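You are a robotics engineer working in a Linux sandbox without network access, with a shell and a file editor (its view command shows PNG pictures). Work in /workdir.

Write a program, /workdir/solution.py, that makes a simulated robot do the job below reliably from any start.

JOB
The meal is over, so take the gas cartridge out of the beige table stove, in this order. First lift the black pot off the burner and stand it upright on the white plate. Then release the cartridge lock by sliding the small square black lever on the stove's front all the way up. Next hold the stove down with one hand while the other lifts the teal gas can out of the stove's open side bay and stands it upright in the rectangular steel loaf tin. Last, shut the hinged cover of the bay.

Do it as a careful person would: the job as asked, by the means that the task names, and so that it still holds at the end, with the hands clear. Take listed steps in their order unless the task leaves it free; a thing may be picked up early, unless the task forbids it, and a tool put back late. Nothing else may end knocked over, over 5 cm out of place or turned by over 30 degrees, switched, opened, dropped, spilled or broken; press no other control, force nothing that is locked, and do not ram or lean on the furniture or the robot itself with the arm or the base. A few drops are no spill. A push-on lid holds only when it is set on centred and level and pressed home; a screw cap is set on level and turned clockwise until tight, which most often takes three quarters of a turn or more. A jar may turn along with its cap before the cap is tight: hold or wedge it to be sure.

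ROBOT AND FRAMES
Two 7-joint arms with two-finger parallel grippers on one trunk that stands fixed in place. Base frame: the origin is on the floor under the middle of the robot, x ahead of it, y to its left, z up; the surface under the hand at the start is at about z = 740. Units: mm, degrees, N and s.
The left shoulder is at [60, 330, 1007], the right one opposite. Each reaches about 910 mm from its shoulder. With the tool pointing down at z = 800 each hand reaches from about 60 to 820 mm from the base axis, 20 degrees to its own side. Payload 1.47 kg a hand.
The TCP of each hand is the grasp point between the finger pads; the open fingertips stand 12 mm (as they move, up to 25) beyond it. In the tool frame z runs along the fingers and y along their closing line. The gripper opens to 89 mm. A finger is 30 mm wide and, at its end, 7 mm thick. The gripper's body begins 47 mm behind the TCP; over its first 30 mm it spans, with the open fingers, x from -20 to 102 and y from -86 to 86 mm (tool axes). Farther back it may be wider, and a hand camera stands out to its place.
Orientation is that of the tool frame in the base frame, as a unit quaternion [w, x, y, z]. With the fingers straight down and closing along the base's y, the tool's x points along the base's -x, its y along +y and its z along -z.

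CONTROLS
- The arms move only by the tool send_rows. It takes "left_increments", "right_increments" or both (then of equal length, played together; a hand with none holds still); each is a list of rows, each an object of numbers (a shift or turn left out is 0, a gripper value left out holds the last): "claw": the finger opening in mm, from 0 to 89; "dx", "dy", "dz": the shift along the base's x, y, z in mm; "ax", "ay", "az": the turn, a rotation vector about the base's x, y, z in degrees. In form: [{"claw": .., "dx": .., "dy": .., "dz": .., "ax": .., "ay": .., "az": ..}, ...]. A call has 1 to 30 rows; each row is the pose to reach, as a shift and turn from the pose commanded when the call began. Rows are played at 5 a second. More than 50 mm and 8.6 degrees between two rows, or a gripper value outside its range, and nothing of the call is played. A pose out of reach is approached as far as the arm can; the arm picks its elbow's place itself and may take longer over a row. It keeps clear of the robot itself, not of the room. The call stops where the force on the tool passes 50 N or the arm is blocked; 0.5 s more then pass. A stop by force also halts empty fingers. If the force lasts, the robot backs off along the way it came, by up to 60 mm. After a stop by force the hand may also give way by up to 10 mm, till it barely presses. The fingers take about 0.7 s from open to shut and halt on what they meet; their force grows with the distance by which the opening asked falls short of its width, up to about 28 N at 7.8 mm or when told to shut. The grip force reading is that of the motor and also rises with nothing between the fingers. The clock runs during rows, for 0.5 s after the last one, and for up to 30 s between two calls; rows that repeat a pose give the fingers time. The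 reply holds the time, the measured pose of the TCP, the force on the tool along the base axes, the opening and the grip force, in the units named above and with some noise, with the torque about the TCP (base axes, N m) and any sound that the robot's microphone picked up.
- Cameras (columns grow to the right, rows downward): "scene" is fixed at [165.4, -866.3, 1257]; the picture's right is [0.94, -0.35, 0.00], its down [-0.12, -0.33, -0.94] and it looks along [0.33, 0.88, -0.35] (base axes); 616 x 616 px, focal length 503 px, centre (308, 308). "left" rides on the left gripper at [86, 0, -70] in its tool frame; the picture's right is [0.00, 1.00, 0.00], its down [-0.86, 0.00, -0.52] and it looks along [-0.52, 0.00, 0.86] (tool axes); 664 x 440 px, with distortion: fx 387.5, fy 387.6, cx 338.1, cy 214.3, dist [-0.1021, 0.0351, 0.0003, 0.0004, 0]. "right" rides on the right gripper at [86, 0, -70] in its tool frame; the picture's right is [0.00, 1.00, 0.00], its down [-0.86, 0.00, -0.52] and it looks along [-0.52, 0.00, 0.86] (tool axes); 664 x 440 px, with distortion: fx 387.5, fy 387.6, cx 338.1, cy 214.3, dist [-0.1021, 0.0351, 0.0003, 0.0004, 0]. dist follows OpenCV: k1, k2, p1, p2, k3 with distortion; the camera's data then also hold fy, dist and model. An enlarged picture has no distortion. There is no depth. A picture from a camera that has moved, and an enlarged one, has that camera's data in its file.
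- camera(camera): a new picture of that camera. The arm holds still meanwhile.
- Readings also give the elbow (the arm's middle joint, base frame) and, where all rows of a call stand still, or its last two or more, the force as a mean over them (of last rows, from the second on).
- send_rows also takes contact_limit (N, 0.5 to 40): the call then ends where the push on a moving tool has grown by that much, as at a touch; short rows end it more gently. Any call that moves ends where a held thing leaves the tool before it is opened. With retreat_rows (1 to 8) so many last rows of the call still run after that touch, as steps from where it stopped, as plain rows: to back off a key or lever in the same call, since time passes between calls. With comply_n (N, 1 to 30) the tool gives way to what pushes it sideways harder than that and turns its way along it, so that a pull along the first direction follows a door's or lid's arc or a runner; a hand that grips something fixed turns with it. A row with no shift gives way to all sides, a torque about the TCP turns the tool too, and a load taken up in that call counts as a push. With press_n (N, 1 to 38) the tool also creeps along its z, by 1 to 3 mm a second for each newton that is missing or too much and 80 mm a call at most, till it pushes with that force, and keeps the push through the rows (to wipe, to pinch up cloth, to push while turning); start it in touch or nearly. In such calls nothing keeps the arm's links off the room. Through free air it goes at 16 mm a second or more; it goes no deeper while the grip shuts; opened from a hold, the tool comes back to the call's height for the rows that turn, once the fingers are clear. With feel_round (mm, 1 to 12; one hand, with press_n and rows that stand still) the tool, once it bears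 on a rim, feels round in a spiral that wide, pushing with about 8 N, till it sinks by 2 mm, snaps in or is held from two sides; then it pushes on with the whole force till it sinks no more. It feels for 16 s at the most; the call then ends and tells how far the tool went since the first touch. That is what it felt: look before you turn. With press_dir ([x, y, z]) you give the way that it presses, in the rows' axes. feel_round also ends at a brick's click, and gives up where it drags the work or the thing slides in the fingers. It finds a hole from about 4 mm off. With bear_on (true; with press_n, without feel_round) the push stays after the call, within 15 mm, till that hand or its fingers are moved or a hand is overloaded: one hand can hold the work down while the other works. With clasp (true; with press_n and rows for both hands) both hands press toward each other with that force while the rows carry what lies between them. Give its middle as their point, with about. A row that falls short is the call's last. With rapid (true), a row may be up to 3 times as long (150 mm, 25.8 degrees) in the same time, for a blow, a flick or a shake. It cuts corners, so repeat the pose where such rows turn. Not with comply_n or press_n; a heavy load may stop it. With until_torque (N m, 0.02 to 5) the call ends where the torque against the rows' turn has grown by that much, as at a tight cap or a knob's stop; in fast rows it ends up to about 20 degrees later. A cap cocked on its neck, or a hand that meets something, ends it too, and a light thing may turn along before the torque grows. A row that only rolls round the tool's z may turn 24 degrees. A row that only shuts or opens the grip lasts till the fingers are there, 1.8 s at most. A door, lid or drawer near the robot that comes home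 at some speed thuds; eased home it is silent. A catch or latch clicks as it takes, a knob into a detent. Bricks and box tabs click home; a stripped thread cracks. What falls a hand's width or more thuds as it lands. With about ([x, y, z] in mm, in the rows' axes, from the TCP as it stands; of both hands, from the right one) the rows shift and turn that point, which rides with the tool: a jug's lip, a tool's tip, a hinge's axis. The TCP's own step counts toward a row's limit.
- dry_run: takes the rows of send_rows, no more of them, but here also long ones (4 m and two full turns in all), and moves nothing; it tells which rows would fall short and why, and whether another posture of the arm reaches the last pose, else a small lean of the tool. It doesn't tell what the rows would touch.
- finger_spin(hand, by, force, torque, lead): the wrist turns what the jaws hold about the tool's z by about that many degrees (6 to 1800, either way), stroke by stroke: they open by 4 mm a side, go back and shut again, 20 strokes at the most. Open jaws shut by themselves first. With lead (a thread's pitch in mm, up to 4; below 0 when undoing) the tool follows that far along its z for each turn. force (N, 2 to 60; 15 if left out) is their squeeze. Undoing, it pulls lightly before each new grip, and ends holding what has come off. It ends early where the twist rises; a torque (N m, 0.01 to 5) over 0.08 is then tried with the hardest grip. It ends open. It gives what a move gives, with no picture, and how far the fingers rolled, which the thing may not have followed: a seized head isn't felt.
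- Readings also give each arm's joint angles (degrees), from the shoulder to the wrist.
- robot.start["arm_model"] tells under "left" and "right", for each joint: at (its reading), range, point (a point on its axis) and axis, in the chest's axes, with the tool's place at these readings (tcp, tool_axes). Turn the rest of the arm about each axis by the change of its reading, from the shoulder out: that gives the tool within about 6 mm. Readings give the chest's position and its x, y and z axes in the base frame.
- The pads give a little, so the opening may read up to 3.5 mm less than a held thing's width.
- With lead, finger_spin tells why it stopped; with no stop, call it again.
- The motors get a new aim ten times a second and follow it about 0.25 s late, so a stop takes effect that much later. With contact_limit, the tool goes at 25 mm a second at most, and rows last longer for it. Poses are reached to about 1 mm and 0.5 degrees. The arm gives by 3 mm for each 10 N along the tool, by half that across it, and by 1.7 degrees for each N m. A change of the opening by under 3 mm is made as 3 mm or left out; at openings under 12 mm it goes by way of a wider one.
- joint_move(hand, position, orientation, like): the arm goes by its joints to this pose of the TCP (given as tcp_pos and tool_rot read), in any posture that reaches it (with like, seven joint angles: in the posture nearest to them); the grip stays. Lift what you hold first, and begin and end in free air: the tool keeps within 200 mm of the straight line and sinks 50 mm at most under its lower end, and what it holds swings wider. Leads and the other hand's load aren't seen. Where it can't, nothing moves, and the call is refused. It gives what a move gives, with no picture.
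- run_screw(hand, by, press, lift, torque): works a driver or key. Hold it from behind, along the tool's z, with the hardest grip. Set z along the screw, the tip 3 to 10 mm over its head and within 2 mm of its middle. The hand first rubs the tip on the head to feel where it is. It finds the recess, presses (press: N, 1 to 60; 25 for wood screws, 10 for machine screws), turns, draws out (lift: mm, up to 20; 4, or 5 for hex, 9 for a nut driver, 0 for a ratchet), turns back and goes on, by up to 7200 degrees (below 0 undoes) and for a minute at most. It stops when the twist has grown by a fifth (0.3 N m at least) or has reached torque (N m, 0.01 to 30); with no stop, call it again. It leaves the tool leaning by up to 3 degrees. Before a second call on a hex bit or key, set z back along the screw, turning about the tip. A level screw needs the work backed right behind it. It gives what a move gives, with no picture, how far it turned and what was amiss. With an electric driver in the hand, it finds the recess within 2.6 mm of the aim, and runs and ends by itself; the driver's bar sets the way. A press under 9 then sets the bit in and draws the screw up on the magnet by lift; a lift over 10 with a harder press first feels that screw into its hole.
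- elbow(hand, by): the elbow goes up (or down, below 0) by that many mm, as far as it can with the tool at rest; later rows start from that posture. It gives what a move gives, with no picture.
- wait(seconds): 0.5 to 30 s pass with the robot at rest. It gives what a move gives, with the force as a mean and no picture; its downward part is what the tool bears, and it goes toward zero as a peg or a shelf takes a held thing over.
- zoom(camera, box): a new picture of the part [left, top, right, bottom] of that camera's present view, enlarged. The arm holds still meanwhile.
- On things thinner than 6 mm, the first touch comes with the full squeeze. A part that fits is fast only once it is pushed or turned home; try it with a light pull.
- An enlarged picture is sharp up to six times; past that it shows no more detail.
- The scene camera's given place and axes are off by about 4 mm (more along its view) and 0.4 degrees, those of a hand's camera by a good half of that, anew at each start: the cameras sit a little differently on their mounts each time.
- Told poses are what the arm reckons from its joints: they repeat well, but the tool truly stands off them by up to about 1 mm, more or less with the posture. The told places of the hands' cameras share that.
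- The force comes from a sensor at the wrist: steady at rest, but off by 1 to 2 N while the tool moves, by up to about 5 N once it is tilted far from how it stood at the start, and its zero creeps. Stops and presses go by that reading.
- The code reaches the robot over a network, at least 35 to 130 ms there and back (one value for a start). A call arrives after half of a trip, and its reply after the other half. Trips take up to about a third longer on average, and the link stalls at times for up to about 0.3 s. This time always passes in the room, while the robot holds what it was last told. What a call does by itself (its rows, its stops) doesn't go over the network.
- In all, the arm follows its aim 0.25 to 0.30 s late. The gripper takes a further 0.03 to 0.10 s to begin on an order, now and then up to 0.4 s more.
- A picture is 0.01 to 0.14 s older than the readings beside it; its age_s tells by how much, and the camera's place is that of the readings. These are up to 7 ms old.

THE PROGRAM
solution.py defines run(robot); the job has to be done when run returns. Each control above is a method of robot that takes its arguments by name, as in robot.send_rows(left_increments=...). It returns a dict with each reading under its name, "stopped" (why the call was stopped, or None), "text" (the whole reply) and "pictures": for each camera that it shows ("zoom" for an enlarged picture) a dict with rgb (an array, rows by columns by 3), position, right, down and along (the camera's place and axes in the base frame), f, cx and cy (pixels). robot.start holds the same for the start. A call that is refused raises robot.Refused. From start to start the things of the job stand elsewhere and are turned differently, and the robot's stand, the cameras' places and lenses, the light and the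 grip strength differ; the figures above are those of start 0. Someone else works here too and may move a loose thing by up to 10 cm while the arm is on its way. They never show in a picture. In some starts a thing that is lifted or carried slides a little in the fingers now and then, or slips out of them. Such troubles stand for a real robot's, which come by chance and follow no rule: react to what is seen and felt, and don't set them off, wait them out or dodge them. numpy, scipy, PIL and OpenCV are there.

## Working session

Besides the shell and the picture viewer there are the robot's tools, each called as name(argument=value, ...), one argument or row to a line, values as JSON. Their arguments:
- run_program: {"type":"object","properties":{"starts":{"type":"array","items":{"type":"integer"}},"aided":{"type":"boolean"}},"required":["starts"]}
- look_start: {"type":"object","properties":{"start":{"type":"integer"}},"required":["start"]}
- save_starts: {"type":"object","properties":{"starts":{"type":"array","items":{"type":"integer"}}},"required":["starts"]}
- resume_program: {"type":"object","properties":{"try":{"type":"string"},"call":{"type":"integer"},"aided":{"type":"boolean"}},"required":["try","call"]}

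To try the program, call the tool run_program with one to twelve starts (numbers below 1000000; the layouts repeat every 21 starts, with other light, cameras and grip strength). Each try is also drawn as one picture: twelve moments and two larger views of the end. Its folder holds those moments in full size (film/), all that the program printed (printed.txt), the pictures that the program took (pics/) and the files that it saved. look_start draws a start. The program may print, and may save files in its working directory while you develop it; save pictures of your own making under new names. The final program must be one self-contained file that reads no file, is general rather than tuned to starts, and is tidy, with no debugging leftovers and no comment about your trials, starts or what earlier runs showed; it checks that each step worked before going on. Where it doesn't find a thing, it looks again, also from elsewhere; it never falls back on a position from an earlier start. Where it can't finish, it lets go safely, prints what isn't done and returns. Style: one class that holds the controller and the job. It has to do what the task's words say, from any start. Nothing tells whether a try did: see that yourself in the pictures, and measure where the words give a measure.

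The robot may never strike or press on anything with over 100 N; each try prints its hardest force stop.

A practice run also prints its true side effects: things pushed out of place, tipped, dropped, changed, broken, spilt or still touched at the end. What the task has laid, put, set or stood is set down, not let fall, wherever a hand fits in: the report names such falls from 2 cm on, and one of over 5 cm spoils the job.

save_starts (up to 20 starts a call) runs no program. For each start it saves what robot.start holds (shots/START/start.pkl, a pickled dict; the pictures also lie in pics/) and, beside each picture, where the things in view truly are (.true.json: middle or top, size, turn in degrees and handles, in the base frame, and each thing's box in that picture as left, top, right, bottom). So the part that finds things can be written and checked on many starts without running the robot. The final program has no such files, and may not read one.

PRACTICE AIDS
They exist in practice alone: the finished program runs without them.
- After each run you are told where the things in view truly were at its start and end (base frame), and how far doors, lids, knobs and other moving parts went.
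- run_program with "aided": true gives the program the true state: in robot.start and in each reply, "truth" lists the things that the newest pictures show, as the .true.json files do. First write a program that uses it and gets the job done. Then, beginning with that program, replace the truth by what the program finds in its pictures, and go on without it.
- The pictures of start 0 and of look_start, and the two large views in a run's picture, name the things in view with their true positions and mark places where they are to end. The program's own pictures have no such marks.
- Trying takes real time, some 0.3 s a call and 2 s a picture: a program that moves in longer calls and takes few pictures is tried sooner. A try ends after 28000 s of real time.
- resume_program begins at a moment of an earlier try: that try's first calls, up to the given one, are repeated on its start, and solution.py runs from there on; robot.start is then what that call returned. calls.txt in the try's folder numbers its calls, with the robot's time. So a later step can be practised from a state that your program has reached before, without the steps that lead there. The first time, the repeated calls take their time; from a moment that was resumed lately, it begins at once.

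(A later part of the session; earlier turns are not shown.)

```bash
        self.go(hand, foot - axes @ load.foot, axes, step=25)

    def lower(self, hand, floor, limit):
        """Lower the held thing until it touches; tell whether that was at the floor's height."""
        drop = self.load_foot(hand)[2] - floor[2]
        touched = self.touch(hand, self.position(hand) - UP * (drop + 14), limit)
        return touched and self.load_foot(hand)[2] - floor[2] < 18

    def withdraw(self):
        """Stand anything still held back where it was taken from, and take both hands up out of the way."""
        for hand in reversed(HANDS):
            for action in (self.put_back, self.park):
                try:
                    action(hand)
                except (RuntimeError, self.robot.Refused):
                    continue

    def put_back(self, hand):
        if hand not in self.loads:
            return
        load = self.loads[hand]
        if apart(self.load_foot(hand), load.source) > 10:
            height = self.table + (POT_CARRY if load.name == 'pot' else CAN_CARRY)
            self.carry(hand, at_height(self.load_foot(hand), height), self.heading(hand))
            self.carry(hand, at_height(load.source, height), load.source_heading)
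        if self.load_foot(hand)[2] > load.source[2] + 3:
            self.lower(hand, load.source, 4)
        self.release(hand)
        self.go(hand, self.position(hand) - self.rotation(hand)[:, 2] * 70)

    def park(self, hand):
        if hand not in self.loads:
            side = 300 if hand == 'left' else -300
            self.travel(hand, (400, side, self.table + SURVEY_HEIGHT), pointing(0, CAMERA_DOWN_TILT))

    # ---------------------------------------------------------------- moving

    def call(self, control, **arguments):
        """Use a control, keep its readings, and notice a held thing that has slipped out."""
        for hand in self.loads:
            self.track_load(hand)
        reply = getattr(self.robot, control)(**arguments)
        self.state.update(reply)
        for hand, load in list(self.loads.items()):
            if self.width(hand) < load.widths[0] - 3 or (
                    'left the tool' in (reply['stopped'] or '') and f'{hand}_increments' in arguments):
                self.track_load(hand)
                del self.loads[hand]
                raise RuntimeError(f'the {load.name} slipped out of the fingers')
        return reply

    def position(self, hand):
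        return np.array(self.state[f'{hand}_tcp_pos'], float)

    def rotation(self, hand):
        return Rotation.from_quat(np.roll(self.state[f'{hand}_tool_rot'], -1)).as_matrix()

    def force(self, hand):
        return np.array(self.state[f'{hand}_ft_force'], float)

    def width(self, hand):
        return self.state[f'{hand}_width']

    def heading(self, hand, axes=None):
        return azimuth((self.rotation(hand) if axes is None else axes)[:, 1]) + 90

    def reach_heading(self, hand, point):
        return azimuth(point[:3] - self.arms[hand].points[0])

    def move(self, hand, position=None, axes=None, claw=None, step=35.0, rest=0, **options):
        """Move along a straight line; return why the move was stopped, or None."""
        for _ in range(5):
            shift = np.zeros(3) if position is None else np.subtract(position, self.position(hand))
            spin = np.zeros(3) if axes is None else self.turn_to(hand, axes)
            count = int(np.ceil(max(1, np.linalg.norm(shift) / step, np.linalg.norm(spin) / 7)))
            sent = min(count, 30 - rest)
            rows = [dict(zip(('dx', 'dy', 'dz', 'ax', 'ay', 'az'), (np.r_[shift, spin] * part / count).tolist()))
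                    for part in list(range(1, sent + 1)) + [sent] * rest]
            if claw is not None:
                rows[0]['claw'] = float(claw)
            stopped = self.call('send_rows', **{f'{hand}_increments': rows}, **options)['stopped']
            if stopped or sent == count:
                break
        return stopped

    def turn_to(self, hand, axes):
        return Rotation.from_matrix(axes @ self.rotation(hand).T).as_rotvec(degrees=True)

    def is_at(self, hand, position, axes, tolerance):
        return (np.linalg.norm(self.position(hand) - position) < tolerance
                and (axes is None or np.linalg.norm(self.turn_to(hand, axes)) < tolerance / 2))

    def go(self, hand, position, axes=None, **options):
        """A straight move through free air, which has to arrive."""
        for _ in range(2):
            if self.move(hand, position, axes, **options):
                raise RuntimeError(f'the {hand} hand was stopped on its way')
            if self.is_at(hand, position, axes, 7):
                return
        raise RuntimeError(f'the {hand} hand cannot reach its goal')

    def touch(self, hand, position, limit, step=35.0):
        """Move slowly toward a point; tell whether the hand met something on the way."""
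        if self.move(hand, position, step=step, contact_limit=limit):
            return True
        if not self.is_at(hand, position, None, 7):
            raise RuntimeError(f'the {hand} hand cannot reach its goal')
        return False

    def travel(self, hand, position, axes, claw=None):
        """Take an empty hand up into free air, across in the elbow-up posture, and down to a pose."""
        position, safe = np.array(position, float), self.table + FREE_AIR
        if self.is_at(hand, position, axes, 90) and self.position(hand)[2] > self.table + 200:
            if not self.is_at(hand, position, axes, 8) or (claw is not None and abs(claw - self.width(hand)) > 5):
                self.go(hand, position, axes, claw=claw)
            return
        if self.position(hand)[2] < safe - 10:
            inward = yaw(self.reach_heading(hand, self.position(hand))) @ (-1, 0, 0)
            stretch = max(apart(self.position(hand), self.arms[hand].points[0]) - 740, 0)
            self.go(hand, at_height(self.position(hand) + inward * stretch, safe))
        above = at_height(position, max(position[2], safe))
        joints, miss = self.posture(hand, above, axes)
        if miss > 20:
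            raise RuntimeError(f'the {hand} hand cannot reach its goal')
        orientation = np.roll(Rotation.from_matrix(axes).as_quat(), 1)
        try:
            self.call('joint_move', hand=hand, position=above.tolist(), orientation=orientation.tolist(),
                      like=joints.tolist())
        except self.robot.Refused:
            self.go(hand, above, axes)
        if not self.is_at(hand, position, axes, 5) or (claw is not None and abs(claw - self.width(hand)) > 5):
            self.go(hand, position, axes, claw=claw)

    def read_arm(self, hand):
        model = self.state['arm_model'][hand]
        axes, origin = np.array(self.state['chest axes']), np.array(self.state['chest position'])
        return SimpleNamespace(
            zero=np.array(model['at']), limits=np.array(model['range']),
            axes=np.array([unit(axis) for axis in model['axis']]) @ axes,
            points=np.array(model['point']) @ axes + origin,
            tcp=np.array(model['tcp']) @ axes + origin, tool=(np.array(model['tool_axes']) @ axes).T)

    def kinematics(self, hand, joints):
        """The TCP, the tool's axes and the Jacobian at these joint angles."""
        arm = self.arms[hand]
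        rotation, shift, axes, points = np.eye(3), np.zeros(3), [], []
        for joint, axis, point in zip(turn(arm.axes * (joints - arm.zero)[:, None]), arm.axes, arm.points):
            axes.append(rotation @ axis)
            points.append(rotation @ point + shift)
            shift = shift + rotation @ (point - joint @ point)
            rotation = rotation @ joint
        tcp = rotation @ arm.tcp + shift
        return tcp, rotation @ arm.tool, np.vstack([np.cross(axes, tcp - points).T, np.transpose(axes) * 300])

    def posture(self, hand, position, axes):
        """Elbow-up joint angles with little roll in upper arm and forearm, and by how much they miss the pose."""
        arm = self.arms[hand]
        swing = azimuth(position - axes[:, 2] * 246 - arm.points[0]) * arm.axes[0][2]
        dislike = np.array([0, 0, 1, 0, 0.25, 0, 0.1])
        found = []
        for roll, bend in ((0, 45), (0, -25), (60, 40), (-60, 40)):
            joints = np.array([swing, 0, 0, 120, roll, bend, 0], float)
            for pull in [100] * 45 + [0] * 15:
                tcp, tool, jacobian = self.kinematics(hand, joints)
                error = np.r_[position - tcp, Rotation.from_matrix(axes @ tool.T).as_rotvec() * 300]
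                change = np.linalg.solve(jacobian.T @ jacobian + np.diag(pull * dislike + 400),
                                         jacobian.T @ error - pull * dislike * np.radians(joints))
                change *= 0.3 / max(np.abs(change).max(), 0.3)
                joints = np.clip(joints + np.degrees(change), arm.limits[:, 0] + 5, arm.limits[:, 1] - 5)
            miss = np.linalg.norm(error)
            found.append((2 * miss + dislike @ np.radians(joints) ** 2 + 0.15 * (joints[5] < 0), joints, miss))
        return min(found, key=lambda entry: entry[0])[1:]

    # ---------------------------------------------------------------- pictures

    @staticmethod
    def aim(axes, target, distance):
        """Where the TCP has to be for the camera to look at the target from this distance."""
        return target - axes @ (CAMERA_ALONG * distance + CAMERA_AT)

    def look_from(self, hand, position, axes, claw=None):
        self.travel(hand, position, axes, claw)
        return self.look(hand)

    def looks_from(self, hand, targets, axes, distance):
        """Views of those of the targets that the hand can get to."""
        views = []
        for target in targets:
            try:
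                views.append(self.look_from(hand, self.aim(axes, target, distance), axes, claw=89))
            except RuntimeError:
                continue
        return views

    def look(self, hand):
        """A picture from the settled hand, with its colour maps and the fingers masked out."""
        self.call('wait', seconds=0.5)
        view = self.remount(self.call('camera', camera=hand)['pictures'][hand], self.mounts[hand])
        return self.prepare(view, hand)

    def prepare(self, view, hand):
        rgb = cv2.GaussianBlur(view['rgb'].astype(np.float32), (0, 0), 0.8)
        red, green, blue = np.moveaxis(np.log(rgb + 15), -1, 0)
        light, warm = np.log(rgb.mean(-1) + 25), 1.5 * red - green - 0.5 * blue
        view = dict(view, hand=hand, light=light, warm=warm, free=np.pad(np.ones_like(light[6:, 6:]), 3))
        width = self.width(hand)
        tip = 14 + (89 - width) * 0.16
        for part in (((15, 0, tip), (15, 9, tip), (15, 0, -30), (15, 18, -30)),
                     ((11, 5, -10), (11, 20, -10), (11, 0, -45), (11, 48, -45), (11, 35, -25))):
            for side in (-1, 1):
                corners = np.array([(edge * x, side * (width / 2 + y), z) for x, y, z in part for edge in (-1, 1)])
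                view = self.hide(view, corners @ self.rotation(hand).T + self.position(hand))
        wood = (view['free'] > 0) & (warm > 0.15) & (warm < 0.65) & (rgb.mean(-1) > 60)
        if wood.sum() < 500:
            wood = view['free'] > 0
        wood_light, wood_warm = np.median(light[wood]), max(np.median(warm[wood]), 0.2)
        view['white'] = np.clip((light - wood_light - 0.22) / 0.15, -1, 1)
        view['dark'] = np.clip((wood_light - light - 0.35) / 0.2, -1, 1)
        view['grey'] = np.clip((0.4 - warm / wood_warm) / 0.25, -1, 1)
        view['china'] = np.minimum(view['white'], view['grey'])
        return view

    def hide(self, view, points):
        """The view with whatever lies within the outline of these points masked out."""
        free = view['free'].copy()
        hull = cv2.convexHull(self.project(view, points).clip(-5000, 5000).astype(np.int32))
        cv2.fillConvexPoly(free, hull, 0)
        cv2.polylines(free, [hull], True, 0, 10)
        return dict(view, free=free)

    @staticmethod
    def remount(view, correction):
        """The view with its camera shifted and turned by a correction given in the camera's own axes."""
        axes = np.array([view['right'], view['down'], view['along']], float).T
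        right, down, along = (axes @ turn(correction[3:])).T
        return dict(view, position=view['position'] + axes @ correction[:3], right=right, down=down, along=along)

    @staticmethod
    def project(view, points):
        offset = points - view['position']
        depth = np.maximum(offset @ view['along'], 1.0)
        x, y = offset @ view['right'] / depth, offset @ view['down'] / depth
        k1, k2, p1, p2, k3 = view.get('dist', np.zeros(5))
        r2 = np.minimum(x * x + y * y, 2.0)
        gain = 1 + r2 * (k1 + r2 * (k2 + r2 * k3))
        column = x * gain + 2 * p1 * x * y + p2 * (r2 + 2 * x * x)
        row = y * gain + 2 * p2 * x * y + p1 * (r2 + 2 * y * y)
        return np.stack([view['cx'] + view['f'] * column, view['cy'] + view.get('fy', view['f']) * row], -1)

    @staticmethod
    def sample(image, pixels):
        return map_coordinates(image, [pixels[..., 1], pixels[..., 0]], order=1, mode='constant')

    def calibrate(self, views):
        """Solve for the stove's pose and both cameras' mounts from the stove's edges in several views."""
        guess = np.r_[self.stove[:2], self.table, 0, 0, self.stove[5]]
        fits = [(view, self.fit(view, self.stove_shape, guess, (4, 4, 4, 0.3, 0.3, 1.5))) for view in views]
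        fits = [(view, fit) for view, fit in fits if fit.quality > self.models['stove'].quality]
        if len(fits) < 3:
            raise RuntimeError('the stove is not seen well enough')
        spread = np.r_[30, 30, 2, 0.03, 0.03, 5, [2, 2, 2.5, 0.25, 0.25, 0.25] * 2, [0.4] * 3 * len(fits)]

        def split(scaled):
            values = scaled * spread
            return guess + values[:6], dict(zip(HANDS, values[6:18].reshape(2, 6))), values[18:].reshape(-1, 3)

        def misfit(scaled):
            pose, mounts, arm_errors = split(scaled)
            errors = [scaled]
            for (view, fit), arm_error in zip(fits, arm_errors):
                pixels = self.project(self.remount(view, mounts[view['hand']]),
                                      fit.points @ axes_of(pose).T + pose[:3] + arm_error)
                errors.append(((pixels * fit.normals).sum(1) - fit.targets) * np.sqrt(fit.weights) / 0.8)
            return np.concatenate(errors)

        self.stove, mounts, _ = split(least_squares(misfit, np.zeros(len(spread))).x)
        self.mounts, self.table = mounts, self.stove[2]

    # ---------------------------------------------------------------- finding things

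    def find(self, name, views, hand, around, floors=None):
        """A thing's pose from these views or, failing that, from new ones taken around a point."""
        pose = self.locate(name, views, floors=floors)
        for x, y in ((0, 0), (130, 0), (-130, 0), (0, 150), (0, -150), (130, 150), (130, -150)):
            if pose is not None:
                break
            target = np.array([around[0] + x, around[1] + y, self.table])
            axes = pointing(self.reach_heading(hand, target), 40)
            pose = self.locate(name, self.looks_from(hand, [target], axes, 480), floors=floors)
        if pose is None:
            raise RuntimeError(f'the {name} was not found')
        return pose

    def locate(self, name, views, expected=None, floors=None):
        """A thing's pose from its patch of colour and then its edges, or None."""
        model = self.models[name]
        guesses = [] if expected is None else [expected]
        for floor in floors or (self.table,):
            guesses += self.search(model, views, floor)
        fits = [self.fit(view, model.shape, guess, model.spread) for guess in guesses for view in views]
        best = max(fits, key=lambda fit: fit.quality, default=None)
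        return best.pose if best and best.quality > model.quality else None

    def fit_model(self, view, name, guess, widen=1):
        model = self.models[name]
        fit = self.fit(view, model.shape, guess, np.multiply(model.spread, widen))
        return fit.pose if fit.quality > model.quality else None

    def search(self, model, views, floor, cell=4):
        """Rough poses at which a map of the table, seen from above, has the thing's colour within its outline."""
        if not views:
            return []
        grid = np.stack(np.meshgrid(np.arange(100, 1100, cell), np.arange(-600, 600, cell), floor + model.level,
                                    indexing='ij'), -1)[:, :, 0]
        total = seen = 0
        for view in views:
            pixels = self.project(view, grid)
            free = self.sample(view['free'], pixels)
            total, seen = total + free * self.sample(view[model.colour], pixels), seen + free
        colour = (total / np.maximum(seen, 1)).astype(np.float32)
        patch = np.stack(np.meshgrid(*[np.arange(-240, 241, cell)] * 2, indexing='ij'), -1)
        scores = []
        for angle in model.yaws:
            distance = model.outline(*np.moveaxis(patch @ yaw(angle)[:2, :2], -1, 0))
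            inside, outside = (distance > -30) & (distance < -1), (distance > 1) & (distance < 21)
            template = (inside / inside.sum() - outside / outside.sum()) / 2
            scores.append(cv2.filter2D(colour, -1, template, borderType=cv2.BORDER_CONSTANT))
        score, which, guesses = np.max(scores, 0), np.argmax(scores, 0), []
        enough = max(model.score, score.max() - 0.2)
        while score.max() > enough and len(guesses) < 3:
            peak = np.unravel_index(score.argmax(), score.shape)
            guesses.append(np.r_[grid[peak][:2], floor + model.origin, 0, 0, model.yaws[which[peak]]])
            score[np.linalg.norm(grid - grid[peak], axis=-1) < 50] = -1
        return guesses

    def fit(self, view, shape, guess, spread):
        """Fit a shape's edges to the picture's, letting the pose stray from the guess by about the spread."""
        pose, spread = np.array(guess, float), np.array(spread, float)
        loose = np.flatnonzero(spread)
        random = np.random.default_rng(0)
        for scale in (1, 0.3, 0.05, 0.02):
            contour = self.contour(view, shape, pose, loose)
            if contour.share < 0.25:
                return SimpleNamespace(pose=pose, quality=0.0)
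            slopes = contour.slopes * spread[loose]
            doubt = scale * np.sqrt((slopes ** 2).sum(1).mean())
            places, strengths = self.edges(view, contour, int(min(3 * doubt + 5, 70)))
            strayed = (pose - guess)[loose] / spread[loose]

            def match(change, width):
                return strengths * np.exp(-0.5 * ((places - (change @ slopes.T)[..., None]) / width) ** 2)

            change = np.zeros(len(loose))
            if scale > 0.1:
                trials = random.normal(size=(1500, len(loose))) * scale * 1.3
                for shrink in (0.12, 0.05, 0.02):
                    score = match(trials, max(doubt * shrink, 1.2)).max(-1).mean(-1)
                    elite = trials[np.argsort(0.004 * ((trials + strayed) ** 2).sum(1) - score)[:20]]
                    trials = np.repeat(elite, 30, 0) + random.normal(size=(600, len(loose))) * scale * shrink * 1.5
                change = elite[0]
            for width in (2, 1.5, 1.2, 1):
                matches = match(change, width)
                weights, targets = matches.max(1), places[np.arange(len(places)), matches.argmax(1)]
                change = np.linalg.solve(slopes.T @ (slopes * weights[:, None]) + 4 * np.eye(len(loose)),
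                                         slopes.T @ (weights * targets) - 4 * strayed)
            pose[loose] += change * spread[loose]
        return SimpleNamespace(pose=pose, quality=weights.mean() * min(1, contour.share / 0.4), weights=weights,
                               points=contour.points, normals=contour.normals,
                               targets=targets + (contour.pixels * contour.normals).sum(1))

    def contour(self, view, shape, pose, loose):
        """The shape's unmasked edge points in the picture, and how they move across the edge with the pose."""
        axes = axes_of(pose)
        parts = shape((view['position'] - pose[:3]) @ axes)
        points, outward, kinds = (np.vstack([np.broadcast_to(part[i], part[0].shape) for part in parts])
                                  for i in range(3))

        def picture(local, at=pose):
            return self.project(view, local @ axes_of(at).T + at[:3])

        seen = self.sample(view['free'], picture(points)) > 0.5
        points, outward, kinds = points[seen], outward[seen], kinds[seen]
        pixels = picture(points)
        along = picture(points + np.cross(UP, outward)) - pixels
        normals = along[:, ::-1] * (1, -1) / (np.linalg.norm(along, axis=1, keepdims=True) + 1e-9)
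        normals *= np.sign(((picture(points + outward) - pixels) * normals).sum(1, keepdims=True))
        slopes = np.transpose([((picture(points, pose + np.eye(6)[i] / 10) - pixels) * normals).sum(1) * 10
                               for i in loose])
        return SimpleNamespace(points=points, pixels=pixels, normals=normals, kinds=kinds, slopes=slopes,
                               share=seen.mean())

    def edges(self, view, contour, reach):
        """For each contour point, the places and strengths of the clearest edges across it, within reach."""
        steps = np.arange(-reach - 1, reach + 1.1, 0.5)
        across = contour.pixels[:, None] + steps[:, None] * contour.normals[:, None]
        light, warm, free = (self.sample(view[key], across) for key in ('light', 'warm', 'free'))
        light, warm = light[:, 4:] - light[:, :-4], warm[:, 4:] - warm[:, :-4]
        by_light, by_warmth, by_either = contour.kinds.T[..., None]
        edge = np.maximum(by_light * light + by_warmth * warm, 0) + by_either * np.abs(light)
        edge *= free[:, 4:] * free[:, :-4] > 0.9
        before, here, after = edge[:, :-2], edge[:, 1:-1], edge[:, 2:]
        strengths = np.where((here > before) & (here >= after), here ** 2 / (here ** 2 + 0.12 ** 2), 0)
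        places = steps[3:-3] + (0.25 * (before - after) / np.minimum(before + after - 2 * here, -1e-9)).clip(-1, 1)
        best = np.argsort(-strengths, axis=1)[:, :8]
        return np.take_along_axis(places, best, 1), np.take_along_axis(strengths, best, 1)

    # ---------------------------------------------------------------- shapes
    # A shape is a list of (edge points, outward directions, kind of edge), as seen from an eye in its own frame.

    @staticmethod
    def box_distance(x, y, half_x, half_y):
        return np.maximum(np.abs(x) - half_x, np.abs(y) - half_y)

    @staticmethod
    def side(middle, outward, half_length, kind, spacing):
        along = np.linspace(-half_length, half_length, int(2 * half_length / spacing) + 2)
        return middle + along[:, None] * np.cross(UP, outward), np.array(outward, float), kind

    def rectangle(self, bounds, height, corner, kind, spacing):
        x0, x1, y0, y1 = bounds
        x, y, half_x, half_y = (x0 + x1) / 2, (y0 + y1) / 2, (x1 - x0) / 2 - corner, (y1 - y0) / 2 - corner
        return [self.side((x0, y, height), (-1, 0, 0), half_y, kind, spacing),
                self.side((x1, y, height), (1, 0, 0), half_y, kind, spacing),
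                self.side((x, y0, height), (0, -1, 0), half_x, kind, spacing),
                self.side((x, y1, height), (0, 1, 0), half_x, kind, spacing)]

    @staticmethod
    def circle(radius, height, kind, count):
        return ring(count) * radius + UP * height, ring(count), kind

    def stove_shape(self, eye):
        parts, rounding = self.rectangle(BAY, STOVE_TOP, 6, (1, 0, 0), 6), 8
        for outward, half, half_length in (((1, 0, 0), STOVE_HALF[0], 150), ((-1, 0, 0), STOVE_HALF[0], 150),
                                           ((0, 1, 0), STOVE_HALF[1], 115)):
            outward = np.array(outward, float)
            middle = outward * (half - rounding) + UP * (STOVE_TOP - rounding)
            sight = eye - middle
            if sight @ outward < 0:
                grazed = middle + rounding * unit(sight[2] * outward - (sight @ outward) * UP)
                parts.append(self.side(grazed, outward, half_length, PALE_EDGE, 6))
        return parts

    def claw_shape(self, _):
        return self.rectangle(LOCK_CLAW, STOVE_TOP - 4, 2, (0, 0, 1), 2)[:3]

    def handle_shape(self, _):
        return self.rectangle(COVER_HANDLE, STOVE_TOP + 12, 1.5, (1, 0, 0), 2)

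    def pot_shape(self, eye):
        outward = ring(96)
        slope = (POT_PROFILE[:, 0] - (outward @ eye)[:, None]) / np.maximum(eye[2] - POT_PROFILE[:, 1], 1)
        radius, height = POT_PROFILE[slope.argmax(1)].T[..., None]
        return [(outward * radius + UP * height, outward, DARK_EDGE), self.circle(*POT_MOUTH, DARK_EDGE, 64)]

    def plate_shape(self, _):
        return [self.circle(*PLATE_RIM, PALE_EDGE, 96)]

    def tin_shape(self, _):
        return self.rectangle((-TIN_HALF[0], TIN_HALF[0], -TIN_HALF[1], TIN_HALF[1]), TIN_RIM, 9, STEEL_EDGE, 3)

    def can_shape(self, _):
        return [self.circle(CAN_RADIUS, 0, ANY_EDGE, 72), self.circle(*CAN_NOZZLE, (-1, 0, 0), 32)]


def run(robot):
    StoveJob(robot).run()
EOF
cat > dev/dbg.py <<'EOF'


class Debug(StoveJob):
    NAMES={'stove':'table gas stove','pot':'earthenware pot','plate':'lunch plate','tin':'steel loaf tin','can':'butane can'}
    def __init__(s,robot):
        s.f=open('log.txt','w',buffering=1); s.truth={}; s.n=0; s.k=0; s.views=[]
        super().__init__(robot); s.note(robot.start)
    def log(s,*a): print(*a,file=s.f)
    def note(s,r):
        tr=r.get('truth') or []
        if isinstance(tr,dict): tr=tr.get('things',[])
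        for t in tr: s.truth[t['name']]=t
    def call(s,control,**k):
        import sys
        chain=[]; f=sys._getframe(1)
        while f and f.f_code.co_name!='attempt': chain.append(f.f_code.co_name); f=f.f_back
        tag='>'.join(c for c in chain[::-1] if c not in('move','call','<lambda>'))
        s.n+=1
        try: return super().call(control,**k)
        except s.robot.Refused as e: s.log('  REFUSED',tag,e); raise
        finally:
            l=s.state; s.note(l)
            if control not in('wait','camera'):
                h=k.get('hand') or ('left' if 'left_increments' in k else 'right')
                snd=[x for x in l['text'].split('\n') if x.startswith('heard')]
                s.log('%3d %5.1f'%(s.n,l['t']),tag,h[0].upper(),l[h+'_tcp_pos'],'F',l[h+'_ft_force'],'w',l[h+'_width'],'q',np.round(l[h+'_joint angles']).astype(int).tolist(),'STOP '+l['stopped'][:70] if l['stopped'] else '',*snd)
    def look(s,hand):
        import pickle
        v=super().look(hand); s.k+=1; v['id']=s.k
        pickle.dump(dict({k:x for k,x in v.items() if k not in('light','warm','white','dark','grey','china','free')},truth=dict(s.truth),state={k:x for k,x in s.state.items() if k not in('pictures','truth','arm_model')}),open('v%02d.pkl'%s.k,'wb'))
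        return v
    def fit(s,view,shape,guess,spread):
        r=super().fit(view,shape,guess,spread); name=shape.__name__[:-6]; p=r.pose; e=''
        t=view.setdefault('truth',dict(s.truth)).get(s.NAMES.get(name))
        if t:
            c=p[:3]+axes_of(p)[:,2]*{'stove':54,'pot':39,'plate':11,'tin':30,'can':-69.3}[name]
            e='ERR %s tilt %s'%((c-t['centre']).round(1),t['tilt'])+(' dyaw %.1f'%((p[5]-t['yaw']+45)%90-45) if name in('tin','stove') else '')
        if r.quality>0: s.log('      fit v%s'%view.get('id'),name,p.round(1),'moved %.1f'%np.linalg.norm((p-guess)[:3]),'q %.2f'%r.quality,e)
        return r
    def calibrate(s,views):
        super().calibrate(views); t=s.truth.get('table gas stove')
        s.log('      CAL',s.stove.round(1),{h:m.round(1).tolist() for h,m in s.mounts.items()},t and ('ERR',(s.stove[:2]-t['centre'][:2]).round(1)))
    def attempt(s,step,tries):
        def wrapped(n):
            s.log('==',step.__name__,n)
            try: step(n)
            except Exception as e: s.log('!! FAILED',step.__name__,n,repr(e)); print('FAILED',step.__name__,n,e); raise
        return super().attempt(wrapped,tries)


def run(robot):
    np.set_printoptions(suppress=True,linewidth=200)
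    Debug(robot).run()
EOF
cat dev/main.py dev/dbg.py > solution.py; python3 -m pyflakes dev/main.py 2>&1 | head; python3 -c "import solution"
```

```text
python3.13: No module named pyflakes
```

run_program(
  starts=[1,9],
  aided=true,
)

```text
start 1: the program ran to its end; ended at 183 s after 130 calls; force stops 0; side effects: none; picture: runs/009_start1/film.png
truly, at the start (base frame, mm): earthenware pot middle [400.0, 145.0, 887.0], turned 90.0 degrees; lunch plate middle [764.0, 134.0, 751.0], turned 166.0 degrees; gas can lock lever middle [258.0, 53.0, 774.0], slid to 25.0 (shut 0.0, open 25.0); table gas stove middle [400.0, 100.0, 794.0], turned -90.0 degrees; butane can middle [402.0, -16.0, 844.0], turned 90.0 degrees; steel loaf tin middle [764.0, -155.0, 770.0], turned -79.0 degrees; gas can cover middle [403.0, -78.0, 870.0], turned to 110.0 degrees (shut 0.0, open 110.0); gas can claw middle [344.0, -4.0, 818.0], slid to 50.0 (shut 0.0, open 50.0); bamboo basket middle [455.0, -320.0, 758.0], turned 90.0 degrees; chilli middle [409.0, -310.0, 752.0], turned 102.0 degrees; chilli middle [440.0, -312.0, 752.0], turned 98.0 degrees; chilli middle [470.0, -314.0, 752.0], turned 94.0 degrees; chilli middle [500.0, -316.0, 752.0], turned 90.0 degrees; table gas stove knob knob middle [259.0, -15.0, 783.0], turned to 0.0 degrees (shut 0.0, open 150.0); rice bowl middle [380.0, 350.0, 768.0], turned 90.0 degrees
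truly, at the end (base frame, mm): earthenware pot middle [762.0, 133.0, 787.0], turned 114.0 degrees; lunch plate middle [763.0, 135.0, 751.0], turned 166.0 degrees; gas can lock lever middle [259.0, 52.0, 799.0], slid to 0.1 (shut 0.0, open 25.0); table gas stove middle [400.0, 100.0, 794.0], turned -90.0 degrees; butane can middle [765.0, -155.0, 836.0], turned 122.0 degrees; steel loaf tin middle [764.0, -155.0, 770.0], turned -79.0 degrees; gas can cover middle [403.0, -15.0, 824.0], turned to -0.0 degrees (shut 0.0, open 110.0); rice bowl middle [380.0, 350.0, 768.0], turned 90.0 degrees; chilli middle [409.0, -310.0, 752.0], turned 102.0 degrees; chilli middle [440.0, -312.0, 752.0], turned 98.0 degrees; bamboo basket middle [455.0, -320.0, 758.0], turned 90.0 degrees; chilli middle [470.0, -314.0, 752.0], turned 94.0 degrees; chilli middle [500.0, -316.0, 752.0], turned 90.0 degrees; gas can claw middle [344.0, 46.0, 818.0], slid to 0.2 (shut 0.0, open 50.0); spoon middle [399.0, 450.0, 743.0], turned 8.0 degrees; chopstick middle [400.0, 490.0, 741.0], turned 8.0 degrees
truly, parts that move: gas can lock lever slides from 0 (shut) to 25 (open) mm: 25 at the start, 0 to 25 on the way, 0.1 at the end; gas can cover turns from 0 (shut) to 110 (open) degrees: 110 at the start, -0 to 110 on the way, -0 at the end; gas can claw slides from 0 (shut) to 50 (open) mm: 50 at the start, 0 to 50 on the way, 0.2 at the end; table gas stove knob knob turns from 0 (shut) to 150 (open) degrees: 0 at the start, 0 to 0 on the way, 0 at the end; gas regulator pin slides from 0 (shut) to 2 (open) mm: 0 at the start, 0 to 0 on the way, 0 at the end
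The pot is on the plate, the gas can is in the tin and the cover is shut.

start 9: the program ran to its end; ended at 161 s after 115 calls; force stops 0; side effects: none; picture: runs/009_start9/film.png
truly, at the start (base frame, mm): earthenware pot middle [450.0, 95.0, 887.0], turned 90.0 degrees; lunch plate middle [748.0, 96.0, 751.0], turned 96.0 degrees; gas can lock lever middle [308.0, 3.0, 774.0], slid to 25.0 (shut 0.0, open 25.0); table gas stove middle [450.0, 50.0, 794.0], turned -90.0 degrees; butane can middle [452.0, -66.0, 844.0], turned 90.0 degrees; steel loaf tin middle [723.0, -293.0, 770.0], turned 52.0 degrees; gas can cover middle [453.0, -128.0, 870.0], turned to 110.0 degrees (shut 0.0, open 110.0); gas can claw middle [394.0, -54.0, 818.0], slid to 50.0 (shut 0.0, open 50.0); table gas stove knob knob middle [309.0, -65.0, 783.0], turned to 0.0 degrees (shut 0.0, open 150.0); chilli middle [459.0, -360.0, 752.0], turned 102.0 degrees; chilli middle [490.0, -362.0, 752.0], turned 98.0 degrees; bamboo basket middle [505.0, -370.0, 758.0], turned 90.0 degrees; chilli middle [520.0, -364.0, 752.0], turned 94.0 degrees; chilli middle [550.0, -366.0, 752.0], turned 90.0 degrees; rice bowl middle [430.0, 300.0, 768.0], turned 90.0 degrees
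truly, at the end (base frame, mm): earthenware pot middle [747.0, 95.0, 787.0], turned 111.0 degrees; lunch plate middle [748.0, 96.0, 751.0], turned 96.0 degrees; gas can lock lever middle [309.0, 2.0, 799.0], slid to 0.1 (shut 0.0, open 25.0); table gas stove middle [450.0, 50.0, 794.0], turned -90.0 degrees; butane can middle [723.0, -293.0, 836.0], turned 111.0 degrees; steel loaf tin middle [723.0, -293.0, 770.0], turned 52.0 degrees; gas can cover middle [453.0, -128.0, 870.0], turned to 110.0 degrees (shut 0.0, open 110.0); rice bowl middle [430.0, 300.0, 768.0], turned 90.0 degrees; chilli middle [459.0, -360.0, 752.0], turned 102.0 degrees; chilli middle [490.0, -362.0, 752.0], turned 98.0 degrees; bamboo basket middle [505.0, -370.0, 758.0], turned 90.0 degrees; chilli middle [520.0, -364.0, 752.0], turned 94.0 degrees; spoon middle [449.0, 400.0, 743.0], turned 8.0 degrees; chopstick middle [450.0, 440.0, 741.0], turned 8.0 degrees; chilli middle [550.0, -366.0, 752.0], turned 90.0 degrees; chopstick middle [450.0, 456.0, 741.0], turned 8.0 degrees
truly, parts that move: gas can lock lever slides from 0 (shut) to 25 (open) mm: 25 at the start, -0 to 25 on the way, 0.1 at the end; gas can cover turns from 0 (shut) to 110 (open) degrees: 110 at the start, 110 to 110 on the way, 110 at the end; gas can claw slides from 0 (shut) to 50 (open) mm: 50 at the start, -0 to 50 on the way, 0.2 at the end; table gas stove knob knob turns from 0 (shut) to 150 (open) degrees: 0 at the start, 0 to 0 on the way, 0 at the end; gas regulator pin slides from 0 (shut) to 2 (open) mm: 0 at the start, 0 to 0 on the way, -0 at the end
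The pot is on the plate, the gas can is in the tin and the cover is shut.
```

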